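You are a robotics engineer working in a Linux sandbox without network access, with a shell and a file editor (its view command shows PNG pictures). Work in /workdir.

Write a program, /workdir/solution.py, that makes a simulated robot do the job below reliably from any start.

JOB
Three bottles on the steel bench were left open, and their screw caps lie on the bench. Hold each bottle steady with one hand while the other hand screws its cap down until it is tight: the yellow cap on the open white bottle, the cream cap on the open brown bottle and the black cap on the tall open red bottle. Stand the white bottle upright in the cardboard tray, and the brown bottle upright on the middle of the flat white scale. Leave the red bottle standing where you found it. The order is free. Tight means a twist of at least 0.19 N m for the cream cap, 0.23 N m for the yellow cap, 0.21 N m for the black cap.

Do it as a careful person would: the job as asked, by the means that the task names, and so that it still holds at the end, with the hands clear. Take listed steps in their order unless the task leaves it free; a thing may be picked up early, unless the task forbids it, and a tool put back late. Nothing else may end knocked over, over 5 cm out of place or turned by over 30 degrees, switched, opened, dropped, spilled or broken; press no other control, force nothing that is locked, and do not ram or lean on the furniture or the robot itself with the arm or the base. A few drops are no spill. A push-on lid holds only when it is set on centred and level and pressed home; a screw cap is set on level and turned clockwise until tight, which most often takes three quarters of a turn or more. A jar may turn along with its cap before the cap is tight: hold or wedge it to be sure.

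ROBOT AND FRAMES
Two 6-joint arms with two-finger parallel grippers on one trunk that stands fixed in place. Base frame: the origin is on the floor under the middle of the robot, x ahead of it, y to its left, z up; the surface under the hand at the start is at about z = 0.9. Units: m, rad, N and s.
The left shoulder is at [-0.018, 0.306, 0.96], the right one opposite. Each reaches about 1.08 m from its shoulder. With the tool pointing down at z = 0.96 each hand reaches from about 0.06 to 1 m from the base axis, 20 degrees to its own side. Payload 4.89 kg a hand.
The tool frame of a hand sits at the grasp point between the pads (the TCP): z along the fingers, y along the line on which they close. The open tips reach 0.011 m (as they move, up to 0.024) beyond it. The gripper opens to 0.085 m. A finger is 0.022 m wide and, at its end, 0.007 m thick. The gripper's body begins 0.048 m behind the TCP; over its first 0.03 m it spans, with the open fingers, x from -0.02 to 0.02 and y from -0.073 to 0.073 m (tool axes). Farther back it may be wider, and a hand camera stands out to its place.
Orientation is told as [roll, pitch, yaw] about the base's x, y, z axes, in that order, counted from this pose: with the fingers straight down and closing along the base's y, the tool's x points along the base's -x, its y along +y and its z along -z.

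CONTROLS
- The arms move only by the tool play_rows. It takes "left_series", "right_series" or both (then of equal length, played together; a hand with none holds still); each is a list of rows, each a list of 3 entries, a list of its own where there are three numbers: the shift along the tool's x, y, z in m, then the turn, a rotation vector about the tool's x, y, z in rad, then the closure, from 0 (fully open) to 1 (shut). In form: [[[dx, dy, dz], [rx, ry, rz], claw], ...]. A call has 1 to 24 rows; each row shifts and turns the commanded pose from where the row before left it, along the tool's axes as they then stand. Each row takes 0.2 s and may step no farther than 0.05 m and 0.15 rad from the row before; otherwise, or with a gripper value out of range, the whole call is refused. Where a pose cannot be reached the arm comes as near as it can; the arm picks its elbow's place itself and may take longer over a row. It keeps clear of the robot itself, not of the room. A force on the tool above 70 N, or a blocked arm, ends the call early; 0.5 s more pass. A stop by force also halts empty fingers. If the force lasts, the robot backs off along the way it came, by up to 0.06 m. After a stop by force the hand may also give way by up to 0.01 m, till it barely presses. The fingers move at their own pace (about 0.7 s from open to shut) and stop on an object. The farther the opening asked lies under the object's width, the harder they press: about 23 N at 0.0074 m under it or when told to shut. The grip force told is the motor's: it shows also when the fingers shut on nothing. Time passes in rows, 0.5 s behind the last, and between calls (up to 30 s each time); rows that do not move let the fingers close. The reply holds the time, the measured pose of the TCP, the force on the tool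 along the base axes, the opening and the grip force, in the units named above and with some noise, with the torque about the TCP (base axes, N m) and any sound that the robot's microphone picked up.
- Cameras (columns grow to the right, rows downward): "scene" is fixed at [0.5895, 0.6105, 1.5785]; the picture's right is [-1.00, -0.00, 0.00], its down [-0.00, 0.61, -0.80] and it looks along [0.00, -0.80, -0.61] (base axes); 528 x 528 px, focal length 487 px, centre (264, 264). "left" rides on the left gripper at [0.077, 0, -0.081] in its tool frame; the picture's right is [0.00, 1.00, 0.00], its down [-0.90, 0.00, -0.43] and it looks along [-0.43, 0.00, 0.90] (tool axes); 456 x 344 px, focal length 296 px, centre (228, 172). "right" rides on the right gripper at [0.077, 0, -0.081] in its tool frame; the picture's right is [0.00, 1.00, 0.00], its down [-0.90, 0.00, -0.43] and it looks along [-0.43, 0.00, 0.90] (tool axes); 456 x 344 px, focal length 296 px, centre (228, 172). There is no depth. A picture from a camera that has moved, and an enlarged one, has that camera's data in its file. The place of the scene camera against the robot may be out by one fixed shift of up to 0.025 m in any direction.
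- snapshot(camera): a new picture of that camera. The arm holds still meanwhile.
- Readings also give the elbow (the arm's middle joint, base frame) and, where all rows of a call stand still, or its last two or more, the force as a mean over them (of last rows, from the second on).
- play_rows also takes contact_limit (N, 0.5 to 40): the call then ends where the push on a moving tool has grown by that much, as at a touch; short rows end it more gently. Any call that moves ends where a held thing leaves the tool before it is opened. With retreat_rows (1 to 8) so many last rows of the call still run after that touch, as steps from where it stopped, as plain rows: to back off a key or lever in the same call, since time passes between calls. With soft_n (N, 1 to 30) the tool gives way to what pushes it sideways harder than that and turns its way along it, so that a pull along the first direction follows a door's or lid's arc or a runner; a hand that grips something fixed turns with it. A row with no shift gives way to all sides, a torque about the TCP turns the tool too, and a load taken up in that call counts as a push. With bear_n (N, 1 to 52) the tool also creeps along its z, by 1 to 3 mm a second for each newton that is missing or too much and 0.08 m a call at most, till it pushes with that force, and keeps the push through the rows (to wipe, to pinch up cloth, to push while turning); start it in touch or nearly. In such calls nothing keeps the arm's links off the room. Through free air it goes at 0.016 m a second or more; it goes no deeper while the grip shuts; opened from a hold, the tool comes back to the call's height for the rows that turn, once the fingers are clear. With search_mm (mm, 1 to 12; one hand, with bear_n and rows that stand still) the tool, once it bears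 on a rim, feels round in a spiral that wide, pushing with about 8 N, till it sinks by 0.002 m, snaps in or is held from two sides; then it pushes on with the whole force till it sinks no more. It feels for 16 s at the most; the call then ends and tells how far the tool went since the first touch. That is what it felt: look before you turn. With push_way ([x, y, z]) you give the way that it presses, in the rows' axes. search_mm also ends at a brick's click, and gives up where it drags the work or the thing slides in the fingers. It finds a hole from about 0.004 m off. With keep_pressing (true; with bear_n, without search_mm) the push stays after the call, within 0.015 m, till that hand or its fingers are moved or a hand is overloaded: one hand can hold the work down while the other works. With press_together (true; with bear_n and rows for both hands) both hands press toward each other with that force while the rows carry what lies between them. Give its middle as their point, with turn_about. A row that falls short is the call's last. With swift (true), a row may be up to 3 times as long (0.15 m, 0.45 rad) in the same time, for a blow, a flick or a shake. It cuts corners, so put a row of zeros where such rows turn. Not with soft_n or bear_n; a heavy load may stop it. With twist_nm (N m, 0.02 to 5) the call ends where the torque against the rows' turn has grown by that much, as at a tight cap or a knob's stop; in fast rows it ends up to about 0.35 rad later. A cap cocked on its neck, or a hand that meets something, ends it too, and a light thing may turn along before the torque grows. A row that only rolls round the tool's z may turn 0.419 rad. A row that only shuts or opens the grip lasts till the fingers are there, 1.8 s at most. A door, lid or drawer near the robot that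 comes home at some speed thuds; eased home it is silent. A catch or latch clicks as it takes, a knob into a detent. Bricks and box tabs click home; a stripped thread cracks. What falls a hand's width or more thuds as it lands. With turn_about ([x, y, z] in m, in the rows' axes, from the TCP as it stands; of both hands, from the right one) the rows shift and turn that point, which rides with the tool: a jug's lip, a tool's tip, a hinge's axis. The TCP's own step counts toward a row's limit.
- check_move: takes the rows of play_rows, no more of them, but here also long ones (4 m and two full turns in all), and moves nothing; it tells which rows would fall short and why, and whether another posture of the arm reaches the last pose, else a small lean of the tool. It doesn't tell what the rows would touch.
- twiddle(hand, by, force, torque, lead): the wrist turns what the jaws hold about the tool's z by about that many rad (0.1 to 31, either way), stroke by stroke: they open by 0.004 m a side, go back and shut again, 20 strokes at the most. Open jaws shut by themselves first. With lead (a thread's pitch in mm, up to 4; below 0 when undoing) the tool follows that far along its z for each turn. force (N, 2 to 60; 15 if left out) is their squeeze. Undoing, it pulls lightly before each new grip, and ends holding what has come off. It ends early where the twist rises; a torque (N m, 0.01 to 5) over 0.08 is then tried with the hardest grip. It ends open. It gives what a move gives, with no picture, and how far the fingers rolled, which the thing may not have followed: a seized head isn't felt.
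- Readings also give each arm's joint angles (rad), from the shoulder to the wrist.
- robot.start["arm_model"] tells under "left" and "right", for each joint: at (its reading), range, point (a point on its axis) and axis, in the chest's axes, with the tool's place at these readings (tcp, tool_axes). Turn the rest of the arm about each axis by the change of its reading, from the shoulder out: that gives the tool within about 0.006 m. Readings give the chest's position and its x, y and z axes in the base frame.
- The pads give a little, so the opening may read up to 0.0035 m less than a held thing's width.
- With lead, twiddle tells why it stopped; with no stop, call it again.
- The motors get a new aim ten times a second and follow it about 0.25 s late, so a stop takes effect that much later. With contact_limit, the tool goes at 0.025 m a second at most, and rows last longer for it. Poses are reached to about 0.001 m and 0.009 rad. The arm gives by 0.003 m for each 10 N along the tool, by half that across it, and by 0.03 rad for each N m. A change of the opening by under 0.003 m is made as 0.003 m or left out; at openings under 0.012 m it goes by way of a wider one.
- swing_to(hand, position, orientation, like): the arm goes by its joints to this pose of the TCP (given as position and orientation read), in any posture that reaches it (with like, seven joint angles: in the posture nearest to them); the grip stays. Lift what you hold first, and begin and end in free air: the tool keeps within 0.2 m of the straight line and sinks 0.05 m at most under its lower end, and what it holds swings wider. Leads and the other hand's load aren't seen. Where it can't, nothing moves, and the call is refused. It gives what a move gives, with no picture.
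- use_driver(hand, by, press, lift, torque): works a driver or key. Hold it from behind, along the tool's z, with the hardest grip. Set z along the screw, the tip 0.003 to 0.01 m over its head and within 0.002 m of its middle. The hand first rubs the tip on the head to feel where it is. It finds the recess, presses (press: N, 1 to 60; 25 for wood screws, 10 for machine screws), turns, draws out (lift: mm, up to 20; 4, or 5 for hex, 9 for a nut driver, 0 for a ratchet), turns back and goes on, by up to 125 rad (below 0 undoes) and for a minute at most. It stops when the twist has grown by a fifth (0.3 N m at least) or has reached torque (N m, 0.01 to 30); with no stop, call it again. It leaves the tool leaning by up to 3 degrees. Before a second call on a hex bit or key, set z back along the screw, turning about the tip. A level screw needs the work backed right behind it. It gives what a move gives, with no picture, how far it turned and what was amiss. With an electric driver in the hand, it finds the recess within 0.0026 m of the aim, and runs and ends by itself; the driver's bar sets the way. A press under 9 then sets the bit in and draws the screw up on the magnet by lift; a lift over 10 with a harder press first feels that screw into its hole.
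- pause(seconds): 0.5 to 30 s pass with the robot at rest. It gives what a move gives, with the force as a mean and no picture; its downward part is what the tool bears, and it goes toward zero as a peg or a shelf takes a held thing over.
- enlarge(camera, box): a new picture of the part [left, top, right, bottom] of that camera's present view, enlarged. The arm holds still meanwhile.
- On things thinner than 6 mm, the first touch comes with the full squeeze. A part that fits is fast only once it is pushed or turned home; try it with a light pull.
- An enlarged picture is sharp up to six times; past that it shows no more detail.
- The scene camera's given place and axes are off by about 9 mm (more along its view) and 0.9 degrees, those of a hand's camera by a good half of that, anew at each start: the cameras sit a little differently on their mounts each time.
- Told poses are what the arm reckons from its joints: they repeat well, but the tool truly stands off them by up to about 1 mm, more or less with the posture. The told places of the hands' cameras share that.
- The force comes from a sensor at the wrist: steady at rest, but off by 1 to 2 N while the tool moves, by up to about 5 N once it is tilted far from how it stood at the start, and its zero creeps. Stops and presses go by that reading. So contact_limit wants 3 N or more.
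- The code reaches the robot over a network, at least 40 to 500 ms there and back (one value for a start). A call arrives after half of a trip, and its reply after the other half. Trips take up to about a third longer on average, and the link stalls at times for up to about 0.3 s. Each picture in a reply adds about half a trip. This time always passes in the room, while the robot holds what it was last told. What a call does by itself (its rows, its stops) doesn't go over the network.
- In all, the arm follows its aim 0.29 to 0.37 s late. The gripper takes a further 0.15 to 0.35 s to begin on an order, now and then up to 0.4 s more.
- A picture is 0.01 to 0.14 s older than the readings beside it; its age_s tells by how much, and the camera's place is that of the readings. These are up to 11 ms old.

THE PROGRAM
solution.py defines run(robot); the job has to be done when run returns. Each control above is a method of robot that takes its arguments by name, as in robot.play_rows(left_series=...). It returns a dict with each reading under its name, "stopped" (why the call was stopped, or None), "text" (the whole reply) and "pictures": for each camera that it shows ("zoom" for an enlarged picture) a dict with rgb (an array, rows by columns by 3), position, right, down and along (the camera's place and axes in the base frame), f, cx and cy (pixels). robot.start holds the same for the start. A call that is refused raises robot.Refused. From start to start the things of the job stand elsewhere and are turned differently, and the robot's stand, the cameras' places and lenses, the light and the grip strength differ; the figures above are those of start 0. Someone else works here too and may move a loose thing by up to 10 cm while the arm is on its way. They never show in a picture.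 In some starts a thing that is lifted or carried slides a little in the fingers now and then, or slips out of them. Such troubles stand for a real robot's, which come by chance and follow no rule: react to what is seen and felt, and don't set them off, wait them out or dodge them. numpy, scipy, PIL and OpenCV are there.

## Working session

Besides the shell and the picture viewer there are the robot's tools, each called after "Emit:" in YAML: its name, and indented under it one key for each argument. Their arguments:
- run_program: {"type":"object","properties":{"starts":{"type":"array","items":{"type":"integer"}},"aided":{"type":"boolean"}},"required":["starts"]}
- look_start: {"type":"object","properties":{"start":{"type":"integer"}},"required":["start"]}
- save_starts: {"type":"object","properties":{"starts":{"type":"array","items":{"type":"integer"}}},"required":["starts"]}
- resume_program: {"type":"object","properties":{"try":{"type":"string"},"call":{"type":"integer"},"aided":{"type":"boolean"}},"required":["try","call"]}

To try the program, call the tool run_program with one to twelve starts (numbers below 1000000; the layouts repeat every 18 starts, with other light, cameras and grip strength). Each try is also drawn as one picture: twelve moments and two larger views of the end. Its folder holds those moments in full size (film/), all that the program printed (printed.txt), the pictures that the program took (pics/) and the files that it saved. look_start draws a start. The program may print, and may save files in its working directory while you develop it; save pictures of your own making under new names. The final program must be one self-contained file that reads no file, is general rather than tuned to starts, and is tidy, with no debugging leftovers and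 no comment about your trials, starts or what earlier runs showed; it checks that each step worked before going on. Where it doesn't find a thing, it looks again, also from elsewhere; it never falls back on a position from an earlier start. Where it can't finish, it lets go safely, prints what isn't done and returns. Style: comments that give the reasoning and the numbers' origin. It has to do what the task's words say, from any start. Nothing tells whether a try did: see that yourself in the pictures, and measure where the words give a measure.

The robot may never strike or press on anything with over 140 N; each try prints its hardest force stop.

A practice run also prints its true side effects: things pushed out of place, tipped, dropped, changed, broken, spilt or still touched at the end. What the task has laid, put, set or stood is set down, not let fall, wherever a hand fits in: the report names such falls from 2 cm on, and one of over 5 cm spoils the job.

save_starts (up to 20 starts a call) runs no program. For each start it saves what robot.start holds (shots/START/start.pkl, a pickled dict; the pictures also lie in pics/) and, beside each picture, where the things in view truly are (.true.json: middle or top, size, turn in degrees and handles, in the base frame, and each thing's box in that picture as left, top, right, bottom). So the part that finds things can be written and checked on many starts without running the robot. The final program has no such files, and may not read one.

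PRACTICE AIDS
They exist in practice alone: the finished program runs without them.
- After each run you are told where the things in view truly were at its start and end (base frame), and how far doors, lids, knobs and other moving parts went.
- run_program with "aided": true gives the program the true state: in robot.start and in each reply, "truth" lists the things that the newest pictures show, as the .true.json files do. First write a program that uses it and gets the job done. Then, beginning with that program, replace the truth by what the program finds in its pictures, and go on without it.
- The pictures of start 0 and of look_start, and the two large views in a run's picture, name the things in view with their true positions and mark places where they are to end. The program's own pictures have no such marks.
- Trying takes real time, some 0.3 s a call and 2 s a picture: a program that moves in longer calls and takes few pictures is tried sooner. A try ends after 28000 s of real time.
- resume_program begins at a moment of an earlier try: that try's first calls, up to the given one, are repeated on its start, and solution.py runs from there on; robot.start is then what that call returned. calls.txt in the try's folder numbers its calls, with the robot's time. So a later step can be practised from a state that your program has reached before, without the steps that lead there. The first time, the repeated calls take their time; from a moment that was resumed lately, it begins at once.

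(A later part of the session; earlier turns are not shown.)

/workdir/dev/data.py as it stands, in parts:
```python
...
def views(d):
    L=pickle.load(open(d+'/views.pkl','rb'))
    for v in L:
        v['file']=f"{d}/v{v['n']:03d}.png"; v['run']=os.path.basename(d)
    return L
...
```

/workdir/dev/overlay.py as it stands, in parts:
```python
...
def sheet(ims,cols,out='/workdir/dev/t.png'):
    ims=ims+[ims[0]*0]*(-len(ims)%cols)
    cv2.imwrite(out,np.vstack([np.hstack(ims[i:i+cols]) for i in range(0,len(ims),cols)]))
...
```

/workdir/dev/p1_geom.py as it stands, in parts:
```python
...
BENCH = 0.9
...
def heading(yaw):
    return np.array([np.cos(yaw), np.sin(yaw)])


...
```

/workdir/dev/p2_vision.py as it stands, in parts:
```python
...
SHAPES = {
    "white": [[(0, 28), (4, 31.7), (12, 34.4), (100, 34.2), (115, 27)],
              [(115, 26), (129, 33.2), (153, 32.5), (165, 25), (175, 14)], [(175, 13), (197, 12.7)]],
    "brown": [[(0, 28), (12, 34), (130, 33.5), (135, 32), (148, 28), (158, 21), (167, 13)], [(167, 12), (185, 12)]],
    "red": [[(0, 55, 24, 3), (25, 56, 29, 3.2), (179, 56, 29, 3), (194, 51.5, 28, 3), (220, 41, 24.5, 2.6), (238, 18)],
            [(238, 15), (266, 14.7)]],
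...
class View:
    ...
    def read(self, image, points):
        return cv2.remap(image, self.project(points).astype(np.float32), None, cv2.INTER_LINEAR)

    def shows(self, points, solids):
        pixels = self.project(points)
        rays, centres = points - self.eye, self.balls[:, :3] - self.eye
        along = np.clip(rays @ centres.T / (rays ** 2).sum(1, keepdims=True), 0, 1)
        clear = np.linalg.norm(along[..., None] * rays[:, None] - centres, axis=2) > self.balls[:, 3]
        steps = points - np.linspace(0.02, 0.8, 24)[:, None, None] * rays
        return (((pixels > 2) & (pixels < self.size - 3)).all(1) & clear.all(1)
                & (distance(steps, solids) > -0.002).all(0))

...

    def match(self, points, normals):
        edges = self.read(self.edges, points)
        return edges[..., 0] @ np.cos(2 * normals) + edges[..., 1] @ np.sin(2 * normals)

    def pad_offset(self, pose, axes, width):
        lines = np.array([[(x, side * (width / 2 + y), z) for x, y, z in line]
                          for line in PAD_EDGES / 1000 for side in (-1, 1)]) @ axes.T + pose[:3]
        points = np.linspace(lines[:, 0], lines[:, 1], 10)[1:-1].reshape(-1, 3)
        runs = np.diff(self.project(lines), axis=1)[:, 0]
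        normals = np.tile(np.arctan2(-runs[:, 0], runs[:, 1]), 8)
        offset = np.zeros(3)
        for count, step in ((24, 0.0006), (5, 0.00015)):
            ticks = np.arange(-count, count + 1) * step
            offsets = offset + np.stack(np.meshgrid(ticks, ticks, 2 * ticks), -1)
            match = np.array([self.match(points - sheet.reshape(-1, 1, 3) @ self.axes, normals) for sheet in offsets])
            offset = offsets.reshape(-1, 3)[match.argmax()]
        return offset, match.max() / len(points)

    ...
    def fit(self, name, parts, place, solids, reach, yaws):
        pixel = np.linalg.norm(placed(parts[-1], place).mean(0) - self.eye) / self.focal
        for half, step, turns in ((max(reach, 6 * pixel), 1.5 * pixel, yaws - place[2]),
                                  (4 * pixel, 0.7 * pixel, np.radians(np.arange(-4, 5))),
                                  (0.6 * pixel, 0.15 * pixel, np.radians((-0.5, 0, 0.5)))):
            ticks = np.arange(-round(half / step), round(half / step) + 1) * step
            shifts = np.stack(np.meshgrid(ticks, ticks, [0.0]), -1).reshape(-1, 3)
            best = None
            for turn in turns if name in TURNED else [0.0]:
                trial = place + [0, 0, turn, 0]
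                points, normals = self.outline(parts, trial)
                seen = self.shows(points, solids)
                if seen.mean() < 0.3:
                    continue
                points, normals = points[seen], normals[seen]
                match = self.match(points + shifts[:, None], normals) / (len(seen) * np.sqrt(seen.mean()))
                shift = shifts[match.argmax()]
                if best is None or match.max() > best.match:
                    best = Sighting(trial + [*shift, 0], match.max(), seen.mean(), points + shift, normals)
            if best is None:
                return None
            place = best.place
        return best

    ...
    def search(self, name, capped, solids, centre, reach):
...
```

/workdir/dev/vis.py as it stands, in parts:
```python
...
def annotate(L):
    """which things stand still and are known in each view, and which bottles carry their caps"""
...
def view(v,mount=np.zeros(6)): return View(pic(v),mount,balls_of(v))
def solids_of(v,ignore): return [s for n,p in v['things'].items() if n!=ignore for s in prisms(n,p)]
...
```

```bash
cd /workdir/dev; cat p4_job.py
```

```text
HOVER = 0.075
CAP_BELOW = 0.0275


def hold_pose(name, place, yaw, lean):
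    behind = BOTTLES[name].half[0] + 0.005 - (0.048 * np.sin(lean) - 0.02 * np.cos(lean))
    height = 0.135 if name == "red" else 0.09
    return np.array([*(place[:2] - behind * heading(yaw)), BENCH + place[3] + height, yaw, lean])


def pinch_pose(xy, z, yaw, lean):
    pose = np.array([*xy[:2], z + 0.01 * np.sin(lean), yaw, lean])
    pose[:3] -= 0.0185 * frames(pose)[:, 2]
    return pose


def cap_pose(place, yaw, lean=0.0):
    return pinch_pose(place, BENCH + place[3] + 0.009, yaw, lean)


def mouth(name, place):
    return np.array([*place[:2], BENCH + place[3] + BOTTLES[name].height])


def withdrawn(pose, by):
    return pose - [*(by * frames(pose)[:, 2]), 0, 0]


def load_balls(name, place, pose):
    if name in CAPS:
        balls = np.array([[0, 0, CAPS[name].height / 2, CAPS[name].radius]])
    else:
        a, b = BOTTLES[name].half
        along = {-(a - b), a - b}
        balls = [(u, 0, h, b) for u in along for h in np.arange(b, BOTTLES[name].height - b, 0.03)]
        balls += [(u + (b - 0.008) * np.cos(t), (b - 0.008) * np.sin(t), 0.008, 0.008)
                  for u in along for t in np.arange(8) * np.pi / 4]
        balls = np.array(balls)
    centres = Rotation.from_euler("z", place[2]).apply(balls[:, :3]) + [*place[:2], BENCH + place[3]]
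    return np.column_stack([(centres - pose[:3]) @ frames(pose), balls[:, 3]])


Grip = namedtuple("Grip", "height lean width")


class Job(Eyes):
    def __init__(self, robot):
        super().__init__(robot)
        self.tight = set()
        self.home = None
        self.random = np.random.default_rng(0)

    # ---- caps on the bench

    def cap_grips(self, hand, cap, place, lean, partner=None):
        yaws = hand.facing(place) + np.radians(np.arange(-150, 151, 10))
        grips = np.array([cap_pose(place, yaw, lean) for yaw in yaws])
        ways = np.array([[withdrawn(grip, by) for by in (0, 0.03, 0.06, 0.09, 0.15)] for grip in grips])
        room = self.room(hand, ways, hand_balls(2 * CAPS[cap].radius + 0.02), [cap], partner).min(1)
        sight = self.sight(ways[:, 2], [*place[:2], BENCH + place[3] + CAPS[cap].height], [cap])
        score = np.minimum(np.minimum(room, sight), 0.03) - 0.002 * np.abs(yaws)
        best = score.argmax()
        return grips[best], min(room[best], sight[best])

    def pick_cap(self, hand, cap, lean):
        diameter = 2 * CAPS[cap].radius
        self.jaws(hand, diameter + 0.02)
        for _ in range(5):
            place = self.places[cap]
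            grip, room = self.cap_grips(hand, cap, place, lean)
            if room < self.TIGHTEST:
                raise Setback(f"there is no room to take the {cap} cap")
            self.travel(hand, withdrawn(grip, 0.06))
            if np.linalg.norm(self.pinpoint(hand, cap)[:2] - place[:2]) < 0.004:
                break
        else:
            raise Setback(f"the {cap} cap is not seen twice in one place")
        grip = cap_pose(self.places[cap], *grip[3:])
        self.settle(hand, withdrawn(grip, 0.035))
        if self.move(hand, grip, step=0.005, contact_limit=8):
            raise Setback(f"the fingers met something beside the {cap} cap")
        self.jaws(hand, 0)
        if abs(hand.width - diameter) > 0.003:
            raise Setback(f"the fingers did not close on the {cap} cap")
        hand.holds, hand.load = cap, load_balls(cap, self.places[cap], grip)
        return grip

    def free_spot(self, hand, cap):
        hull = ConvexHull([place[:2] for place in self.places.values()]).equations
        here = self.places[cap]
        for reach in (0.04, 0.06, 0.08, 0.11, 0.14):
            spots = [here + [*(reach * heading(way)), 0, 0] for way in np.radians(np.arange(0, 360, 22.5))]
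            spots = [spot for spot in spots if (hull[:, :2] @ spot[:2] + hull[:, 2]).max() < 0.035]
            rooms = [self.cap_grips(hand, cap, spot, 0.0)[1] for spot in spots]
            if spots and max(rooms) > 0.02:
                return spots[int(np.argmax(rooms))]
        raise Setback(f"there is no free spot for the {cap} cap")

    def put_cap(self, hand, spot, yaw, lean):
        cap = hand.holds
        down = cap_pose(spot, yaw, lean)
        self.travel(hand, shifted(down, up=0.012))
        self.move(hand, shifted(down, up=-0.002), step=0.003, contact_limit=4)
        self.places[cap] = spot
        self.let_go(hand)

    def fetch_cap(self, hand, cap):
        for _ in range(3):
            if self.cap_grips(hand, cap, self.places[cap], 0.0)[1] >= 0.012:
                grip = self.pick_cap(hand, cap, 0.0)
                self.move(hand, shifted(grip, up=0.05), step=0.02)
                return
            leans = np.radians((20, 30, 40))
            rooms = [self.cap_grips(hand, cap, self.places[cap], lean)[1] for lean in leans]
            grip = self.pick_cap(hand, cap, leans[int(np.argmax(np.minimum(rooms, 0.02)))])
            self.move(hand, shifted(grip, up=0.012), step=0.01)
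            self.put_cap(hand, self.free_spot(hand, cap), *grip[3:])
        raise Setback(f"the {cap} cap cannot be taken from straight above")

    def let_go(self, hand):
        name, hand.holds, hand.load = hand.holds, None, np.zeros((0, 4))
        self.jaws(hand, min(OPEN, hand.width + 0.02))
        if hand.width > 0.07:
            self.move(hand, shifted(hand.pose, up=0.01, back=0.075), step=0.02)
        else:
            self.move(hand, withdrawn(hand.pose, 0.05), step=0.02)

    # ---- holding and screwing

    def hold_options(self, name, place, capper):
        holder = self.other(capper)
        if name == "red":
            yaws = holder.facing(place) + wrap(place[2] + np.array([0, np.pi]) - holder.facing(place))
        else:
            yaws = holder.facing(place) + np.radians(np.arange(-70, 71, 10))
        top = mouth(name, place)
        over = np.array([[*top[:2], top[2] + up, capper.facing(place), 0] for up in (0.01, HOVER)])
        cap = BOTTLES[name].cap
        reach = self.room(capper, over, hand_balls(0.03), [name, cap], ()).min()
        holds = np.array([hold_pose(name, place, yaw, lean) for yaw in yaws for lean in np.radians((65, 57))])
        ways = np.array([[shifted(pose, up, back) for up, back in ((0, 0), (0, 0.035), (0, 0.07), (0.08, 0.07))]
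                         for pose in holds])
        room = self.room(holder, ways, hand_balls(OPEN), [name, cap],
                         capper.linkage.balls(over[0], hand_balls(0.03))).min(1)
        score = np.minimum(room, 0.04) - 0.004 * np.abs(holds[:, 3] - holder.facing(place) / 2) + 0.02 * holds[:, 4]
        best = score.argmax()
        return min(room[best], reach), holds[best, 3:]

    def plan_hold(self, name, place):
        options = [(*self.hold_options(name, place, capper), capper) for capper in self.hands]
        return max(options, key=lambda option: min(option[0], 0.025)
                   - 0.001 * np.linalg.norm(place[:2] - option[2].linkage.base[:2]))

    def bring_in_reach(self, name):
        here = self.places[name]
        turns = np.radians((0, -20, 20, -40, 40, -65, 65)) if name == "red" else (0.0,)
        shifts = [reach * heading(way) for reach in (0.04, 0.08, 0.13, 0.2)
                  for way in np.radians(np.arange(90, 271, 30))] + [np.zeros(2)]
        for shift, turn in sorted(itertools.product(shifts, turns),
                                  key=lambda change: np.linalg.norm(change[0]) + 0.05 * abs(change[1])):
            spot = np.array([*(here[:2] + shift), here[2] + turn, 0.0])
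            if self.plan_hold(name, spot)[0] >= 0.025 and self.plan_carry(name, spot):
                if name == "red" and self.home is None:
                    self.home = here
                return self.carry(name, spot)
        raise Setback(f"there is no place where both hands reach the {name} bottle")

    def hover(self, capper, name):
        top = mouth(name, self.places[name])
        yaws = capper.facing(top) + np.radians(np.arange(-60, 61, 15))
        poses = np.array([[*top[:2], top[2] + HOVER, yaw, 0] for yaw in yaws])
        room = np.minimum(self.room(capper, poses), self.sight(poses, top, [name]))
        self.travel(capper, poses[(np.minimum(room, 0.03) - 0.003 * np.abs(yaws - yaws.mean())).argmax()])

    def check_cap(self, hand):
        if abs(hand.width - 2 * CAPS[hand.holds].radius) > 0.003:
            cap, hand.holds, hand.load = hand.holds, None, np.zeros((0, 4))
            del self.places[cap]
            raise Setback(f"the {cap} cap has left the fingers")

    def hold(self, capper, name):
        holder = self.other(capper)
        self.jaws(holder, OPEN)
        for _ in range(5):
            place = self.places[name]
            room, turn = self.hold_options(name, place, capper)
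            if room < 0.01:
                raise Setback(f"the {name} bottle now stands out of reach")
            self.hover(capper, name)
            self.check_cap(capper)
            if np.linalg.norm(self.pinpoint(capper, name)[:2] - place[:2]) > 0.01:
                continue
            place = self.places[name]
            self.travel(holder, shifted(hold_pose(name, place, *turn), back=0.07))
            if np.linalg.norm(self.pinpoint(capper, name)[:2] - place[:2]) < 0.005:
                break
        else:
            raise Setback(f"the {name} bottle is not seen twice in one place")
        self.move(holder, hold_pose(name, self.places[name], *turn), step=0.015)
        self.jaws(holder, 0)
        if abs(holder.width - 2 * BOTTLES[name].half[1]) > 0.006:
            raise Setback(f"the fingers did not close on the {name} bottle")
        holder.holds = name
        log("hold", name, holder.name, holder.width, holder.squeeze, capper.squeeze, holder.pose)

    def stroke_range(self, capper, name):
        top = mouth(name, self.places[name])
        yaws = capper.facing(top) + np.linspace(-2.8, 2.8, 57)
        poses = np.array([[*top[:2], top[2] + 0.004 - CAPS[BOTTLES[name].cap].height + CAP_BELOW, yaw, 0]
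                          for yaw in yaws])
        room = self.room(capper, poses, hand_balls(0.045), [name, BOTTLES[name].cap])
        for least in (0.015, 0.008, 0.003):
            runs, count = ndimage.label(room > least)
            if count:
                free = yaws[runs == 1 + np.bincount(runs)[1:].argmax()]
                if free[-1] - free[0] > 1.2:
                    return free[-1], free[0]
        raise Setback(f"there is no room to turn the hand over the {name} bottle")

    def seat(self, capper, name, yaw):
        top = mouth(name, self.places[name])
        self.move(capper, np.array([*top[:2], top[2] + HOVER, yaw, 0]))
        self.check_cap(capper)
        top = mouth(name, self.pinpoint(capper, name))
        rim = np.array([*top[:2], top[2] + CAP_BELOW, yaw, 0])
        depth = CAPS[capper.holds].height - 0.009
        self.settle(capper, shifted(rim, up=0.012))
        touched = self.move(capper, shifted(rim, up=-depth - 0.006), step=0.002, contact_limit=4)
        log("touch", name, touched is not None, (capper.pose - rim) * 1e3, capper.force)
        for options in ({}, {"search_mm": 6}):
            if capper.pose[2] > rim[2] - 0.005:
                stopped = self.play(capper, [[[0, 0, 0], [0, 0, 0], 1.0]] * 4, bear_n=8, **options)
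                log("bear", options, stopped, (capper.pose - rim) * 1e3, capper.force)
        if capper.pose[2] > rim[2] - 0.005:
            raise Setback(f"the cap did not go over the neck of the {name} bottle")

    def screw(self, capper, name, first, last):
        cap = CAPS[BOTTLES[name].cap]
        centre, turned, seated = capper.pose[:2], 0.0, capper.pose[2]
        for _ in range(12):
            self.jaws(capper, 2 * cap.radius + 0.014)
            self.move(capper, np.array([*centre, capper.pose[2], first, 0]), turn=0.14)
            zero = capper.twist
            self.jaws(capper, 0)
            count = int(np.ceil((first - last - 0.6) / 0.2))
            stopped = self.play(capper, [[[0, 0, 0], [0, 0, (first - last - 0.6) / count], 1.0]] * count,
                                bear_n=5, twist_nm=0.1)
            turned += first - capper.pose[3]
            log("stroke", turned, (capper.pose[2] - seated) * 1e3, capper.twist - zero, capper.force, stopped)
            if stopped:
                twists = []
                while len(twists) < 8 and max(twists, default=0.0) < cap.tight + 0.07:
                    self.play(capper, [[[0, 0, 0], [0, 0, 0.05], 1.0]])
                    twists.append(capper.twist - zero)
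                    turned += 0.05
                log("twists", np.round(twists, 2), turned, (capper.pose[2] - seated) * 1e3, capper.pose[2] - mouth(name, self.places[name])[2])
                if max(twists) >= cap.tight + 0.04:
                    return
        raise Setback(f"the cap of the {name} bottle did not get tight")

    def cap_bottle(self, name):
        cap = BOTTLES[name].cap
        if self.plan_hold(name, self.places[name])[0] < 0.012:
            self.bring_in_reach(name)
        _, _, capper = self.plan_hold(name, self.places[name])
        holder = self.other(capper)
        self.park(holder)
        self.calibrate(capper, name)
        self.fetch_cap(capper, cap)
        self.hold(capper, name)
        first, last = self.stroke_range(capper, name)
        self.seat(capper, name, first)
        self.screw(capper, name, first, last)
        self.tight.add(name)
        del self.places[cap]
        self.let_go(capper)
        self.let_go(holder)

    # ---- carrying

    def carry_grips(self, name):
        bottle = BOTTLES[name]
        top = 2 * (CAPS[bottle.cap].radius if name in self.tight else bottle.neck)
        grips = [Grip(bottle.height - 0.007, np.radians(lean), top) for lean in (0, 20, 35)]
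        if name != "red":
            height = 0.138 if name == "white" else 0.112
            grips = [Grip(height, np.radians(lean), 0.067) for lean in (55, 63)] + grips
        return grips

    def grip_pose(self, grip, place, yaw):
        z = BENCH + place[3] + grip.height
        if grip.width > 0.05:
            return np.array([*(place[:2] - 0.003 * heading(yaw)), z, yaw, grip.lean])
        return pinch_pose(place, z, yaw, grip.lean)

    def stand_off(self, grip, pose):
        return shifted(pose, up=0.01, back=0.075) if grip.width > 0.05 else withdrawn(pose, 0.06)

    def grip_room(self, hand, name, grip, place, yaws):
        poses = np.array([self.grip_pose(grip, place, yaw) for yaw in yaws])
        ways = np.array([np.linspace(pose, self.stand_off(grip, pose), 3) for pose in poses])
        return poses, self.room(hand, ways, hand_balls(min(OPEN, grip.width + 0.02)), [name], ()).min(1)

    def carry_path(self, hand, name, grip, target):
        place, spread = self.places[name], np.radians(np.arange(-80, 81, 10))
        starts, start_room = self.grip_room(hand, name, grip, place, hand.facing(place) + spread)
        if name == "red":
            ends, end_room = self.grip_room(hand, name, grip, target, starts[:, 3] + wrap(target[2] - place[2]))
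            pairs = zip(starts, ends, np.minimum(start_room, end_room))
        else:
            ends, end_room = self.grip_room(hand, name, grip, target, hand.facing(target) + spread)
            pairs = [(a, b, min(u, v)) for a, u in zip(starts, start_room) for b, v in zip(ends, end_room)]
        pairs = sorted((pair for pair in pairs if pair[2] > self.TIGHTEST),
                       key=lambda pair: 0.006 * abs(pair[0][3] - pair[1][3]) - min(pair[2], 0.04))[:24]
        shape = np.vstack([hand_balls(grip.width), load_balls(name, place, starts[0])])
        best = (np.inf, None)
        for attempt in range(96 if pairs else 0):
            start, end, room = pairs[attempt % len(pairs)]
            via = (start + end) / 2
            if attempt >= len(pairs):
                via += self.random.normal(size=5) * (0.06, 0.06, 0, 0.3, 0)
            for under, passed in ((0.0, []), (SCALE_TOP, ["scale"]), (TRAY_RIM, ["scale", "tray"])):
                cost = 6 * max(0, 1 - room / self.ROOMY) ** 2 + 30 * under
                if under >= max(place[3], target[3]) and cost + 1.3 * np.linalg.norm(end[:2] - start[:2]) < best[0]:
                    path = np.array([start, via, end])
                    path[:, 2] = start[2] - place[3] + under + 0.014
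                    cost += self.cost(hand, path, shape=shape, ignore=[name, *passed], partner=())
                    if cost < best[0]:
                        best = (cost, [start, *path, end])
        return best

    def plan_carry(self, name, target):
        plans = []
        for hand, grip in itertools.product(self.hands, self.carry_grips(name)):
            cost, path = self.carry_path(hand, name, grip, target)
            if path:
                plans.append((cost + 1.5 * (grip.width < 0.05), hand, grip, path))
        plans.sort(key=lambda plan: plan[0])
        log("carry plans", name, [(round(p[0], 2), p[1].name, round(p[2].lean, 2), round(p[3][1][2] - p[3][0][2], 3)) for p in plans[:4]])
        return [plan[1:] for plan in plans]

    def approach(self, name, target):
        for hand, grip, path in self.plan_carry(name, target):
            self.park(self.other(hand))
            self.jaws(hand, min(OPEN, grip.width + 0.02))
            way = self.way(hand, self.stand_off(grip, path[0]), [*path, self.stand_off(grip, path[-1])])
            if way:
                self.move(hand, *way)
                return hand, grip, path
        raise Setback(f"there is no clear way to carry the {name} bottle")

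    def carry(self, name, target):
        goal = BOTTLES[name].goal if target is None else None
        for _ in range(4):
            place, spot = self.places[name], self.stand(name) if goal else target
            hand, grip, path = self.approach(name, spot)
            if np.linalg.norm(self.pinpoint(hand, name)[:2] - place[:2]) < 0.008:
                break
        else:
            raise Setback(f"the {name} bottle is not seen twice in one place")
        watcher = self.other(hand)
        start = self.grip_pose(grip, self.places[name], path[0][3])
        self.move(hand, start, step=0.015)
        empty = hand.force[2]
        self.jaws(hand, 0)
        if abs(hand.width - grip.width) > 0.006:
            raise Setback(f"the fingers did not close on the {name} bottle")
        hand.holds, hand.load = name, load_balls(name, self.places[name], start)
        for pose, step in zip(path[1:4], (0.01, 0.02, 0.02)):
            stopped = self.move(hand, pose, step=step, turn=0.1)
            log("carried", name, hand.force[2] - empty, hand.width, stopped)
            self.glance(hand, "carry " + name)
            if abs(hand.width - grip.width) > 0.006:
                self.glance(watcher, "lost")
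                hand.holds, hand.load = None, np.zeros((0, 4))
                raise Setback(f"the {name} bottle has left the fingers")
        if goal:
            self.watch(watcher, goal)
            spot = self.stand(name)
        down = self.grip_pose(grip, spot, path[4][3])
        self.move(hand, np.array([*down[:2], *path[3][2:]]), step=0.02)
        touched = self.move(hand, shifted(down, up=-0.006), step=0.004, contact_limit=5)
        log("down", name, touched is not None, (hand.pose - down) * 1e3, hand.force[2] - empty)
        self.places[name] = spot
        self.let_go(hand)

    def stand(self, name):
        goal = BOTTLES[name].goal
        return np.array([*self.places[goal][:2], 0.0, TRAY_FLOOR if goal == "tray" else SCALE_TOP])

    # ---- the whole job

    def recover(self):
        for hand in self.hands:
            if hand.holds in CAPS and abs(hand.width - 2 * CAPS[hand.holds].radius) < 0.003 and hand.claw == 1:
                self.move(hand, shifted(hand.pose, up=0.03))
        for hand in self.hands:
            if hand.holds not in CAPS:
                if hand.holds and hand.load.size:
                    self.move(hand, shifted(hand.pose, up=-0.08), step=0.004, contact_limit=5)
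                self.let_go(hand)
                self.park(hand)
        for hand in self.hands:
            if hand.holds in CAPS:
                spot = self.places[hand.holds]
                self.put_cap(hand, spot, self.cap_grips(hand, hand.holds, spot, 0.0)[0][3], 0.0)
                self.park(hand)

    def work(self):
        self.survey()
        for name in BOTTLES:
            for _ in range(3):
                try:
                    if name not in self.tight:
                        self.cap_bottle(name)
                    if BOTTLES[name].goal:
                        self.carry(name, None)
                    elif self.home is not None:
                        self.carry(name, self.home)
                    break
                except Setback as setback:
                    print("setback:", setback); log("SETBACK", str(setback))
                    self.glance(self.hands[0]); self.glance(self.hands[1])
                    self.recover()
                    self.survey()
        for hand in self.hands:
            self.park(hand)
        self.survey()


def run(robot):
    Job(robot).work()
```

```bash
cd /workdir/dev; cat evalfind.py evalpin.py vis.py data.py plotfind.py showfind.py padcal.py mk.sh fake.py; head -40 /tmp/pin.txt
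```

```text
from vis import *
import time
out=[]; T={}; PC=pickle.load(open('padcal.pkl','rb'))
for d in runs(sys.argv[1]):
    L=annotate(views(d))
    for v in L:
        if not v['tag'].startswith(tuple(sys.argv[2].split(','))): continue
        V=view(v,PC[(v['run'],v['cam'])])
        for n in SHAPES:
            p=v['things'].get(n); 
            if p is None and n not in CAPS and v['n']<5: p=L[3]['things'].get(n)
            if p is None and v['n']<5: p=L[4]['things'].get(n,L[8]['things'].get(n))
            t=time.time()
            found=V.search(n,n in v['capped'],solids_of(v,n),np.array([0.72,0,0,0 if p is None else p[3]]),0.62)
            T[n]=T.get(n,[])+[time.time()-t]
            vis=0
            if p is not None:
                pts,_=V.outline(convex_parts(n,n in v['capped']),p); vis=V.shows(pts,solids_of(v,n)).mean()
            out.append(dict(run=v['run'],n=v['n'],tag=v['tag'],name=n,vis=vis,found=[(s.match,s.seen,f,9 if p is None else np.linalg.norm(s.place[:2]-p[:2]),0 if p is None else np.degrees(wrap(2*(s.place[2]-p[2]))/2),s.place) for s,f in found]))
pickle.dump(out,open(sys.argv[3],'wb')); print({k:round(np.mean(x),2) for k,x in T.items()})
from vis import *
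PC=pickle.load(open('padcal.pkl','rb')); D={}
for d in runs(sys.argv[1]):
    for v in annotate(views(d)):
        if not v['tag'].startswith(('pin','calib')): continue
        n=v['tag'].split()[1]; p=v['things'][n]; V=view(v,PC[(v['run'],v['cam'])]); h=v['hands'][v['cam']]
        s=V.fit(n,convex_parts(n,n in v['capped']),p+[0.002,0.002,0.03,0],solids_of(v,n),0.008,p[2]+np.radians(np.arange(-8,9,4)))
        held=any(x['holds']==n for x in v['hands'].values())
        kind=n+(' side' if h['pose'][4]>0.8 else ' lean' if h['pose'][4]>0.2 else ' held' if held else '')
        if s is None: print('none',v['run'],v['n']); continue
        e=(s.place[:2]-p[:2])*1e3; yaw=h['pose'][3]
        D.setdefault(kind,[]).append((e@heading(yaw),e@heading(yaw+np.pi/2),s.match,s.seen,V.filled(n,s.place,solids_of(v,n)),np.degrees(wrap(s.place[2]-p[2])) if n=='red' else 0))
        if np.linalg.norm(e)>2.5 or s.match<0.25: print(v['run'],v['n'],kind,np.round(D[kind][-1],2))
for k,a in sorted(D.items()):
    a=np.array(a); print(k.ljust(12),len(a),'mean',a[:,:2].mean(0).round(2),'sd',a[:,:2].std(0).round(2),'match',np.percentile(a[:,2],[0,10,50]).round(2),'seen',a[:,3].min().round(2),'fill',a[:,4].min().round(2),'yaw',np.abs(a[:,5]).max().round(1))
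import sys; sys.path.insert(0,'/workdir/dev')
from data import *
exec(open('/workdir/dev/p1_geom.py').read()+open('/workdir/dev/p2_vision.py').read())
_st=pickle.load(open('/workdir/shots/0/start.pkl','rb'))
LINK={h:Linkage(_st['arm_model'][h],np.array(_st['chest position'])) for h in('left','right')}
def balls_of(v):
    out=[]
    for h,s in v['hands'].items():
        c,r,_=LINK[h].balls(s['pose'],np.vstack([hand_balls(s['width']),s['load'] if s['holds'] in CAPS else np.zeros((0,4))]))
        out.append(np.column_stack([c[0],r]))
    return np.vstack(out)
def annotate(L):
    """which things stand still and are known in each view, and which bottles carry their caps"""
    capped=set(); last=None
    for v in L:
        tag=v['tag'].split(); held=[s['holds'] for s in v['hands'].values()]
        for b,B in BOTTLES.items():
            if B.cap in v['truth'] and v['truth'][B.cap][3]>0.1 and B.cap not in held and np.linalg.norm(v['truth'][B.cap][:2]-v['truth'].get(b,np.zeros(4))[:2])<0.01: capped.add(b)
        v['capped']=set(capped)
        v['things']={n:p.copy() for n,p in v['truth'].items() if not (n in CAPS and (n in held or p[3]>0.02 or n in [BOTTLES[b].cap for b in capped]))}
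        for n,p in v['things'].items():
            if n in('tray','scale') or n in CAPS: p[3]=0
    return L
def view(v,mount=np.zeros(6)): return View(pic(v),mount,balls_of(v))
def solids_of(v,ignore): return [s for n,p in v['things'].items() if n!=ignore for s in prisms(n,p)]
def draw(im,V,points,col,k=1):
    for u in V.project(points): cv2.circle(im,tuple(np.round((u+0.5)*k-0.5).astype(int)),0 if k==1 else 1,col,-1)
import glob,pickle,os,cv2,numpy as np
def runs(pat='runs/0*'):
    return [d for d in sorted(glob.glob('/workdir/'+pat)) if os.path.exists(d+'/views.pkl')]
def views(d):
    L=pickle.load(open(d+'/views.pkl','rb'))
    for v in L:
        v['file']=f"{d}/v{v['n']:03d}.png"; v['run']=os.path.basename(d)
    return L
def pic(v):
    return dict(v['pic'],rgb=np.ascontiguousarray(cv2.imread(v['file'])[:,:,::-1]))
def project(p,X):
    d=np.asarray(X,float)-p['position']
    return np.stack([p['cx']+p['f']*(d@p['right'])/(d@p['along']),p['cy']+p['f']*(d@p['down'])/(d@p['along'])],-1)
def scatter(series,xr,yr,size=(620,480),title=''):
    im=np.full((size[1],size[0],3),255,np.uint8)
    tx=lambda x:int((x-xr[0])/(xr[1]-xr[0])*size[0]); ty=lambda y:int((yr[1]-y)/(yr[1]-yr[0])*size[1])
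    for k,(r,t) in enumerate(((xr,tx),(yr,ty))):
        st=10**np.floor(np.log10((r[1]-r[0])/2.5)); st*=(2 if (r[1]-r[0])/st>14 else 1)
        for a in np.arange(np.ceil(r[0]/st)*st,r[1],st):
            if k==0: cv2.line(im,(t(a),0),(t(a),size[1]),(225,225,225)); cv2.putText(im,f'{a:.3g}' if abs(a)>1e-9 else '0',(t(a),size[1]-3),0,0.35,(0,0,0))
            else: cv2.line(im,(0,t(a)),(size[0],t(a)),(225,225,225)); cv2.putText(im,f'{a:.3g}' if abs(a)>1e-9 else '0',(0,t(a)),0,0.35,(0,0,0))
    for x,y,c in series:
        for a,b in zip(x,y): cv2.circle(im,(tx(a),ty(b)),2,c,-1)
    cv2.putText(im,title,(60,14),0,0.5,(0,0,0))
    return im
from vis import *
O=sum([pickle.load(open(f,'rb')) for f in sys.argv[1:]],[]); ims=[]
for n in SHAPES:
    R=[o for o in O if o['name']==n]; F=[f for o in R for f in o['found']]
    good=lambda f: f[3]<0.025 and (n not in TURNED or abs(f[4])<10)
    ims.append(scatter([([f[0] for f in F if not good(f)],[f[2] for f in F if not good(f)],(0,0,255)),([f[0] for f in F if good(f) and f[1]<0.6],[f[2] for f in F if good(f) and f[1]<0.6],(255,120,0)),([f[0] for f in F if good(f) and f[1]>=0.6],[f[2] for f in F if good(f) and f[1]>=0.6],(0,160,0))],(0,0.9),(-0.05,1.05),(400,330),n))
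    miss=[(o['run'],o['n'],round(o['vis'],2)) for o in R if o['vis']>0.7 and not any(good(f) for f in o['found'])]
    print(n,sum(o['vis']>0.7 for o in R),'missed',miss)
cv2.imwrite('t.png',np.vstack([np.hstack(ims[:4]),np.hstack(ims[4:])]))
from vis import *
from overlay import sheet
def show(run,n,name,mount=np.zeros(6)):
    L=annotate(views('/workdir/runs/'+run)); v=L[n-1]; V=view(v,mount); p=v['things'].get(name)
    im=cv2.imread(v['file']); col=cv2.cvtColor((V.colours[PATCHES[name][0]]*255).astype(np.uint8),cv2.COLOR_GRAY2BGR)
    for s,f in V.search(name,name in v['capped'],solids_of(v,name),np.array([0.72,0,0,0 if p is None else p[3]]),0.62):
        draw(im,V,s.points,(0,0,255)); cv2.putText(im,f'{s.match:.2f}',tuple(V.project(s.points).mean(0).astype(int)),0,0.4,(255,0,255))
    if p is not None: draw(col,V,V.outline(convex_parts(name,name in v['capped']),p)[0],(0,255,0))
    return np.hstack([im,col])
if __name__=='__main__':
    sheet([show(a.split(':')[0],int(a.split(':')[1]),a.split(':')[2]) for a in sys.argv[1:]],2)
from vis import *
import time
C=pickle.load(open('refcal.pkl','rb')); P={}; D=[]
for d in runs(sys.argv[1]):
    L=annotate(views(d))
    for v in L[:4]:
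        V=view(v); h=v['hands'][v['cam']]; t=time.time()
        o,m=V.pad_offset(h['pose'],h['axes'],h['width']); k=(v['run'],v['cam'])
        if k not in P or m>P[k][1]: P[k]=(o,m)
        if k in C:
            V.aim(C[k]); X=V.eye+V.axes.T@np.array([0,0.03,0.1]); u=V.project(X); V.aim(np.append(o,[0,0,0])); 
            D.append([*(V.project(X)-u)/3,(o[2]-C[k][2])*1e3,m])
            if v['n']<3 and len(D)<20: print(k,np.round(o*1e3,1),np.round(C[k][:3]*1e3,1),round(m,2),np.round(D[-1][:3],2),round(time.time()-t,2))
D=np.array(D); print('mean',D.mean(0).round(2),'sd',D.std(0).round(2),'max',np.abs(D).max(0).round(2),'min match',D[:,3].min())
f='padcal.pkl'; old=pickle.load(open(f,'rb')) if os.path.exists(f) else {}; old.update({k:np.append(o,[0,0,0]) for k,(o,m) in P.items()}); pickle.dump(old,open(f,'wb'))
#!/bin/bash
cd /workdir; cat dev/p1_geom.py dev/p3_motion.py dev/p3b_eyes_aided.py dev/p4_job.py > solution.py; python3 -c "import ast;ast.parse(open('solution.py').read())"
"""kinematic stand-in: moves exactly, for catching planner errors offline"""
import sys,pickle,time,numpy as np,importlib.util,os
sys.path.insert(0,'/workdir/dev'); from layouts import *
from scipy.spatial.transform import Rotation as Rot
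spec=importlib.util.spec_from_file_location('sol','/workdir/solution.py'); S=importlib.util.module_from_spec(spec); spec.loader.exec_module(S)
class Fake:
    class Refused(Exception): pass
    def __init__(s,i):
        s.start=pickle.load(open(f'/workdir/shots/{i}/start.pkl','rb')); s.st={k:v for k,v in s.start.items() if k.startswith(('left','right'))}; s.n=0; s.shut={}
    def snapshot(s,camera): return dict(stopped=None,pictures=s.start['pictures'])
    def check_move(s,**k): return dict(text='every row is in reach')
    def play_rows(s,left_series=None,right_series=None,**o):
        h='left' if left_series else 'right'; rows=left_series or right_series; s.n+=1
        assert len(rows)<=24
        p=np.array(s.st[h+'_position']); R=Rot.from_euler('xyz',s.st[h+'_orientation']).as_matrix()@S.FINGERS_DOWN
        for d,r,c in rows:
            assert np.linalg.norm(d)<=0.05 and (np.linalg.norm(r)<=0.15 or (np.hypot(r[0],r[1])==0 and abs(r[2])<0.419)),(d,r)
            p=p+R@d; R=R@Rot.from_rotvec(r).as_matrix()
        s.st[h+'_position']=list(p); s.st[h+'_orientation']=list(Rot.from_matrix(R@S.FINGERS_DOWN).as_euler('xyz'))
        w=0.085*(1-c)
        if c==1:
            lean=np.arccos(-R[2,2]); near=min(s.job.places,key=lambda n: np.linalg.norm(s.job.places[n][:2]-p[:2])+(9 if n in('tray','scale') else 0))
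            if s.shut.get(h): w=s.st[h+'_gripper_width']
            elif lean>0.8: w=0.058 if near=='red' else 0.066
            elif near=='red' and 'red' not in s.job.tight and not s.job.other(s.job.hands[h=='right']).holds: w=0.03
            else: w=0.037 if near in('black','red') else 0.03
        s.shut[h]=c==1
        s.st[h+'_gripper_width']=w
        stop=None
        if 'twist_nm' in o: stop='twist'; s.st[h+'_moment']=[0,0,0.5]
        if c<1: s.st[h+'_moment']=[0,0,0]
        return dict(s.st,stopped=stop)
if __name__=='__main__':
  os.chdir('/tmp')
  for i in map(int,sys.argv[1:]):
    f=Fake(i); j=S.Job(f); f.job=j; j.truth=layout(i); j.keep=lambda *a:None
    ol=j.let_go
    def lg(h,ol=ol,j=j):
        if h.holds in j.places: j.truth[h.holds]=j.places[h.holds]
        ol(h)
    j.let_go=lg
    S.log=lambda *a: print('   ',*a) if a[0] in('carry plans','no vantage') else None
    t=time.time(); print('start',i)
    try: j.work()
    except S.Setback as e: print('FAILED',e)
    print('  calls',f.n,'cpu',round(time.time()-t,1),j.tight)
010_start0 30 red [-2.64 -0.72  0.57  1.    0.94 -0.5 ]
010_start0 31 red [-2.68 -0.93  0.58  1.    0.94 -0.5 ]
010_start2 6 white [ 3.21 -2.34  0.52  1.    0.82  0.  ]
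010_start2 7 white [ 3.66 -2.06  0.53  1.    0.83  0.  ]
010_start2 8 yellow [ 2.25 -1.66  0.76  1.    0.96  0.  ]
010_start2 9 white [ 3.89 -2.36  0.54  1.    0.84  0.  ]
010_start2 10 white [ 3.58 -2.47  0.54  1.    0.84  0.  ]
010_start2 12 white side [ 3.69 -1.37  0.37  0.88  0.74  0.  ]
010_start3 17 brown [2.49 0.23 0.43 1.   0.67 0.  ]
010_start3 24 brown side [ 3.07 -0.9   0.36  0.89  0.33  0.  ]
010_start6 21 brown side [8.05 1.34 0.3  0.9  0.56 0.  ]
010_start6 27 red [-2.27 -1.62  0.68  1.    0.7   0.5 ]
010_start6 32 red held [-2.69 -1.18  0.51  0.91  0.57  1.5 ]
011_start10 29 red [-2.88 -0.81  0.63  1.    0.93  0.  ]
011_start10 32 red [-3.09 -0.77  0.61  1.    0.93  0.  ]
011_start10 33 red [-3.45 -0.8   0.6   1.    0.94  0.  ]
011_start10 34 red held [-2.74  1.22  0.48  1.    0.72  0.5 ]
011_start11 12 white side [ 2.73 -0.59  0.51  0.9   0.99  0.  ]
011_start11 24 brown lean [-2.68 -0.41  0.45  0.8   0.59  0.  ]
011_start12 24 brown lean [-2.74  0.98  0.4   0.74  0.57  0.  ]
011_start13 17 brown [-2.24  1.39  0.48  1.    0.62  0.  ]
011_start13 18 brown [2.94 2.24 0.45 1.   0.63 0.  ]
011_start13 19 brown [0.36 4.55 0.47 1.   0.64 0.  ]
011_start13 20 cream lean [-0.52  3.68  0.59  1.    0.96  0.  ]
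011_start13 21 cream [-1.87  2.51  0.66  1.    0.96  0.  ]
011_start13 22 brown [1.46 4.   0.41 1.   0.62 0.  ]
011_start13 23 brown [0.16 4.69 0.42 1.   0.67 0.  ]
011_start13 24 brown held [ 3.74 -0.16  0.35  0.97  0.48  0.  ]
011_start13 30 black lean [-0.91  3.12  0.49  1.    0.89  0.  ]
011_start13 31 black [-1.69  2.28  0.43  1.    0.96  0.  ]
011_start13 32 red [-1.98  4.43  0.56  0.95  0.92 -1.5 ]
011_start13 33 red [-2.76  4.66  0.52  1.    0.93 -1.5 ]
011_start15 21 brown side [2.93 0.84 0.33 0.94 0.54 0.  ]
011_start15 28 red [-2.47  0.71  0.58  1.    0.91 -0.5 ]
011_start15 29 red [-2.57  0.79  0.58  1.    0.91 -0.5 ]
011_start17 11 white held [2.59 0.64 0.51 0.87 0.71 0.  ]
011_start17 21 brown side [3.71 0.3  0.38 0.87 0.41 0.  ]
011_start19 5 white [2.64 1.36 0.57 1.   0.79 0.  ]
011_start19 12 white side [ 4.04 -0.27  0.53  0.94  0.98  0.  ]
011_start19 18 brown [2.41 1.12 0.49 1.   0.64 0.  ]
```

View /workdir/start0/pics/000_scene.png

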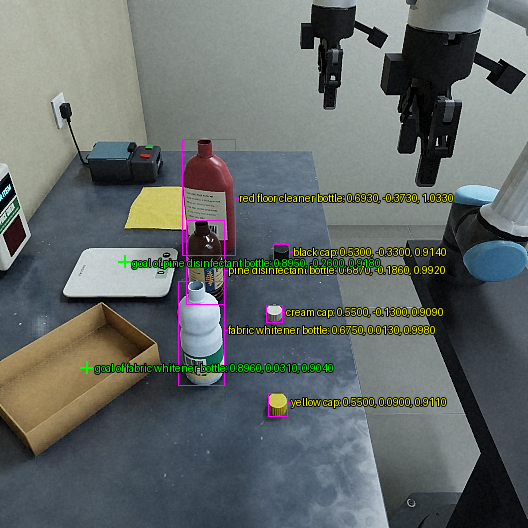

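```bash
cd /workdir/dev; cat /tmp/bash_jobs.1000/57fa3f970eaa/rc; tail -12 /tmp/bash_jobs.1000/57fa3f970eaa/stdout; cat > prof.py <<'E'
from vis import *
import cProfile,pstats,time
L=annotate(views('/workdir/runs/010_start0')); v=L[3]
t=time.time(); V=view(v); print('view',time.time()-t)
pr=cProfile.Profile()
for n in SHAPES:
    t=time.time(); pr.enable(); f=V.search(n,False,solids_of(v,n),np.array([0.72,0,0,0]),0.62); pr.disable(); print(n,len(f),round(time.time()-t,2))
pstats.Stats(pr).sort_stats('tottime').print_stats(12)
E
OMP_NUM_THREADS=1 python3 prof.py
```

```text
mean [ 0.06 -0.08 -0.22  0.61] sd [0.55 0.83 1.03 0.07] max [2.37 2.94 5.82 0.75] min match 0.4150100394021362
view 0.09949588775634766
white 4 0.39
brown 4 0.33
red 2 4.62
yellow 4 0.31
cream 4 0.41
black 4 0.71
tray 1 1.01
scale 4 3.04
         117847 function calls in 10.810 seconds

   Ordered by: internal time
   List reduced from 153 to 12 due to restriction <12>

   ncalls  tottime  percall  cumtime  percall filename:lineno(function)
     2167    4.015    0.002    4.015    0.002 <string>:249(project)
      347    2.529    0.007    2.538    0.007 <string>:142(distance)
       27    0.994    0.037    9.647    0.357 <string>:330(fit)
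      357    0.694    0.002    0.694    0.002 {remap}
      312    0.541    0.002    0.949    0.003 <string>:265(outline)
      347    0.325    0.001    3.183    0.009 <string>:256(shows)
     6544    0.312    0.000    0.312    0.000 {method 'reduce' of 'numpy.ufunc' objects}
        8    0.255    0.032    0.948    0.119 <string>:306(candidates)
      312    0.201    0.001    4.575    0.015 <string>:288(match)
       14    0.184    0.013    0.184    0.013 {filter2D}
      704    0.122    0.000    0.122    0.000 {method 'astype' of 'numpy.ndarray' objects}
      353    0.052    0.000    4.594    0.013 <string>:253(read)

cat: /tmp/bash_jobs.1000/57fa3f970eaa/rc: No such file or directory
```

```bash
kill -- -$(cat /tmp/bash_jobs.1000/57fa3f970eaa/pid); cd /workdir/dev; python3 - <<'E'
s=open('p2_vision.py').read()
s=s.replace('''        steps = points - np.linspace(0.02, 0.8, 24)[:, None, None] * rays
''','''        steps = points - np.linspace(0.02, 0.7, 14)[:, None, None] * rays
        low, high = steps.min((0, 1)), steps.max((0, 1))
        solids = [solid for solid in solids if np.linalg.norm(np.clip(solid[:2], low[:2], high[:2]) - solid[:2])
                  < np.hypot(*solid[3:5]) and BENCH + solid[6] > low[2]]
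''')
s=s.replace('''    def match(self, points, normals):
        edges = self.read(self.edges, points)
        return edges[..., 0] @ np.cos(2 * normals) + edges[..., 1] @ np.sin(2 * normals)
''','''    def match(self, points, normals, shifts):
        x, y, depth = (np.float32(self.axes @ (points - self.eye).T)[:, None]
                       + np.float32(self.axes @ shifts.T)[:, :, None])
        scale, centre = np.float32(self.focal) / np.maximum(depth, 0.01), np.float32(self.centre)
        edges = cv2.remap(self.edges, centre[0] + x * scale, centre[1] + y * scale, cv2.INTER_LINEAR)
        return edges.reshape(len(shifts), -1) @ np.float32(heading(2 * normals).T.ravel())
''')
s=s.replace('self.match(points - sheet.reshape(-1, 1, 3) @ self.axes, normals)','self.match(points, normals, -sheet.reshape(-1, 3) @ self.axes)')
s=s.replace('self.match(points + shifts[:, None], normals)','self.match(points, normals, shifts)')
open('p2_vision.py','w').write(s)
E
OMP_NUM_THREADS=1 python3 prof.py
```

```text
view 0.09269475936889648
white 4 0.18
brown 4 0.15
red 2 1.36
yellow 4 0.32
cream 4 0.4
black 4 0.46
tray 1 0.33
scale 4 1.29
         219409 function calls in 4.487 seconds

   Ordered by: internal time
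   List reduced from 155 to 12 due to restriction <12>

   ncalls  tottime  percall  cumtime  percall filename:lineno(function)
      357    0.675    0.002    0.675    0.002 {remap}
      312    0.490    0.002    1.132    0.004 <string>:291(match)
      347    0.481    0.001    0.487    0.001 <string>:142(distance)
     1855    0.469    0.000    0.469    0.000 <string>:249(project)
      312    0.397    0.001    0.771    0.002 <string>:268(outline)
     7238    0.371    0.000    0.371    0.000 {method 'reduce' of 'numpy.ufunc' objects}
      347    0.345    0.001    1.392    0.004 <string>:256(shows)
        8    0.224    0.028    0.979    0.122 <string>:312(candidates)
       14    0.171    0.012    0.171    0.012 {filter2D}
       27    0.085    0.003    3.382    0.125 <string>:336(fit)
```

```bash
cd /workdir/dev; export OMP_NUM_THREADS=1; (python3 evalfind.py 'runs/011_start1*' start,survey /tmp/ev1.pkl &  (python3 evalfind.py 'runs/010_*' start,survey /tmp/ev2.pkl; python3 evalfind.py 'runs/011_start[789]' start,survey /tmp/ev3.pkl); wait); python3 plotfind.py /tmp/ev1.pkl /tmp/ev2.pkl /tmp/ev3.pkl
```

```text
Traceback (most recent call last):
  File "/workdir/dev/evalfind.py", line 14, in <module>
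    found=V.search(n,n in v['capped'],solids_of(v,n),np.array([0.72,0,0,0 if p is None else p[3]]),0.62)
  File "<string>", line 370, in search
  File "<string>", line 262, in shows
ValueError: zero-size array to reduction operation minimum which has no identity
Traceback (most recent call last):
  File "/workdir/dev/evalfind.py", line 14, in <module>
    found=V.search(n,n in v['capped'],solids_of(v,n),np.array([0.72,0,0,0 if p is None else p[3]]),0.62)
  File "<string>", line 370, in search
  File "<string>", line 262, in shows
ValueError: zero-size array to reduction operation minimum which has no identity
Traceback (most recent call last):
  File "/workdir/dev/evalfind.py", line 14, in <module>
    found=V.search(n,n in v['capped'],solids_of(v,n),np.array([0.72,0,0,0 if p is None else p[3]]),0.62)
  File "<string>", line 370, in search
  File "<string>", line 262, in shows
ValueError: zero-size array to reduction operation minimum which has no identity
Traceback (most recent call last):
  File "/workdir/dev/plotfind.py", line 2, in <module>
    O=sum([pickle.load(open(f,'rb')) for f in sys.argv[1:]],[]); ims=[]
                       ~~~~^^^^^^^^
FileNotFoundError: [Errno 2] No such file or directory: '/tmp/ev2.pkl'
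```

View /workdir/dev/t.png

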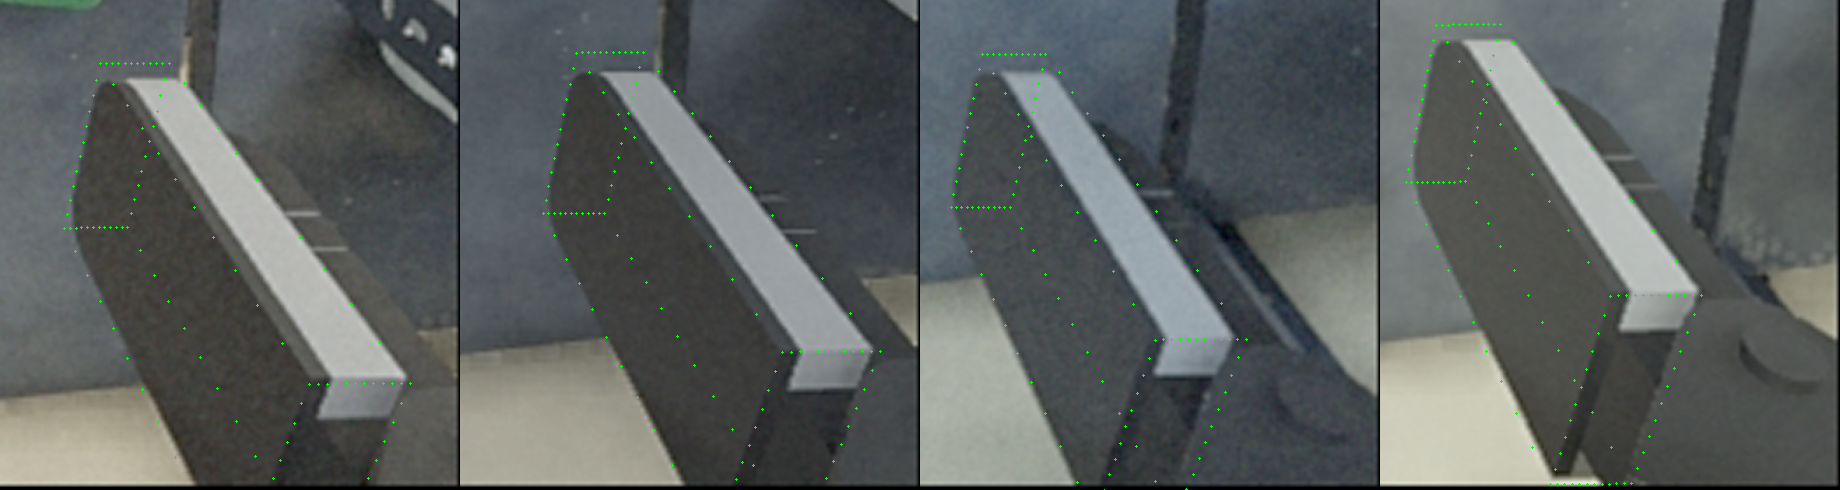

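```bash
cd /workdir/dev; python3 - <<'E'
s=open('p2_vision.py').read()
s=s.replace("low, high = steps.min((0, 1)), steps.max((0, 1))","low, high = steps.min((0, 1), initial=9), steps.max((0, 1), initial=-9)")
open('p2_vision.py','w').write(s)
E
rm -f t.png /tmp/ev?.pkl; export OMP_NUM_THREADS=1; (python3 evalfind.py 'runs/011_start1*' start,survey /tmp/ev1.pkl &  (python3 evalfind.py 'runs/010_*' start,survey /tmp/ev2.pkl; python3 evalfind.py 'runs/011_start[789]' start,survey /tmp/ev3.pkl); wait); python3 plotfind.py /tmp/ev1.pkl /tmp/ev2.pkl /tmp/ev3.pkl
```

```text
{'white': np.float64(0.2), 'brown': np.float64(0.15), 'red': np.float64(0.61), 'yellow': np.float64(0.19), 'cream': np.float64(0.21), 'black': np.float64(0.41), 'tray': np.float64(0.47), 'scale': np.float64(1.01)}
{'white': np.float64(0.23), 'brown': np.float64(0.15), 'red': np.float64(0.58), 'yellow': np.float64(0.21), 'cream': np.float64(0.25), 'black': np.float64(0.47), 'tray': np.float64(0.53), 'scale': np.float64(1.08)}
{'white': np.float64(0.28), 'brown': np.float64(0.19), 'red': np.float64(0.8), 'yellow': np.float64(0.27), 'cream': np.float64(0.3), 'black': np.float64(0.64), 'tray': np.float64(0.65), 'scale': np.float64(1.17)}
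white 54 missed []
brown 65 missed []
red 44 missed []
yellow 53 missed []
cream 72 missed []
black 40 missed []
tray 50 missed [('011_start11', 4, np.float64(0.86)), ('011_start12', 4, np.float64(0.73)), ('011_start15', 32, np.float64(0.72)), ('010_start0', 33, np.float64(0.77)), ('010_start0', 34, np.float64(0.77)), ('010_start2', 4, np.float64(0.86)), ('010_start4', 4, np.float64(0.76)), ('010_start4', 18, np.float64(0.75)), ('011_start8', 40, np.float64(0.74))]
scale 40 missed [('011_start10', 3, np.float64(0.85)), ('011_start10', 35, np.float64(0.71)), ('011_start11', 33, np.float64(0.81)), ('011_start16', 35, np.float64(0.92)), ('010_start3', 34, np.float64(0.83))]
```

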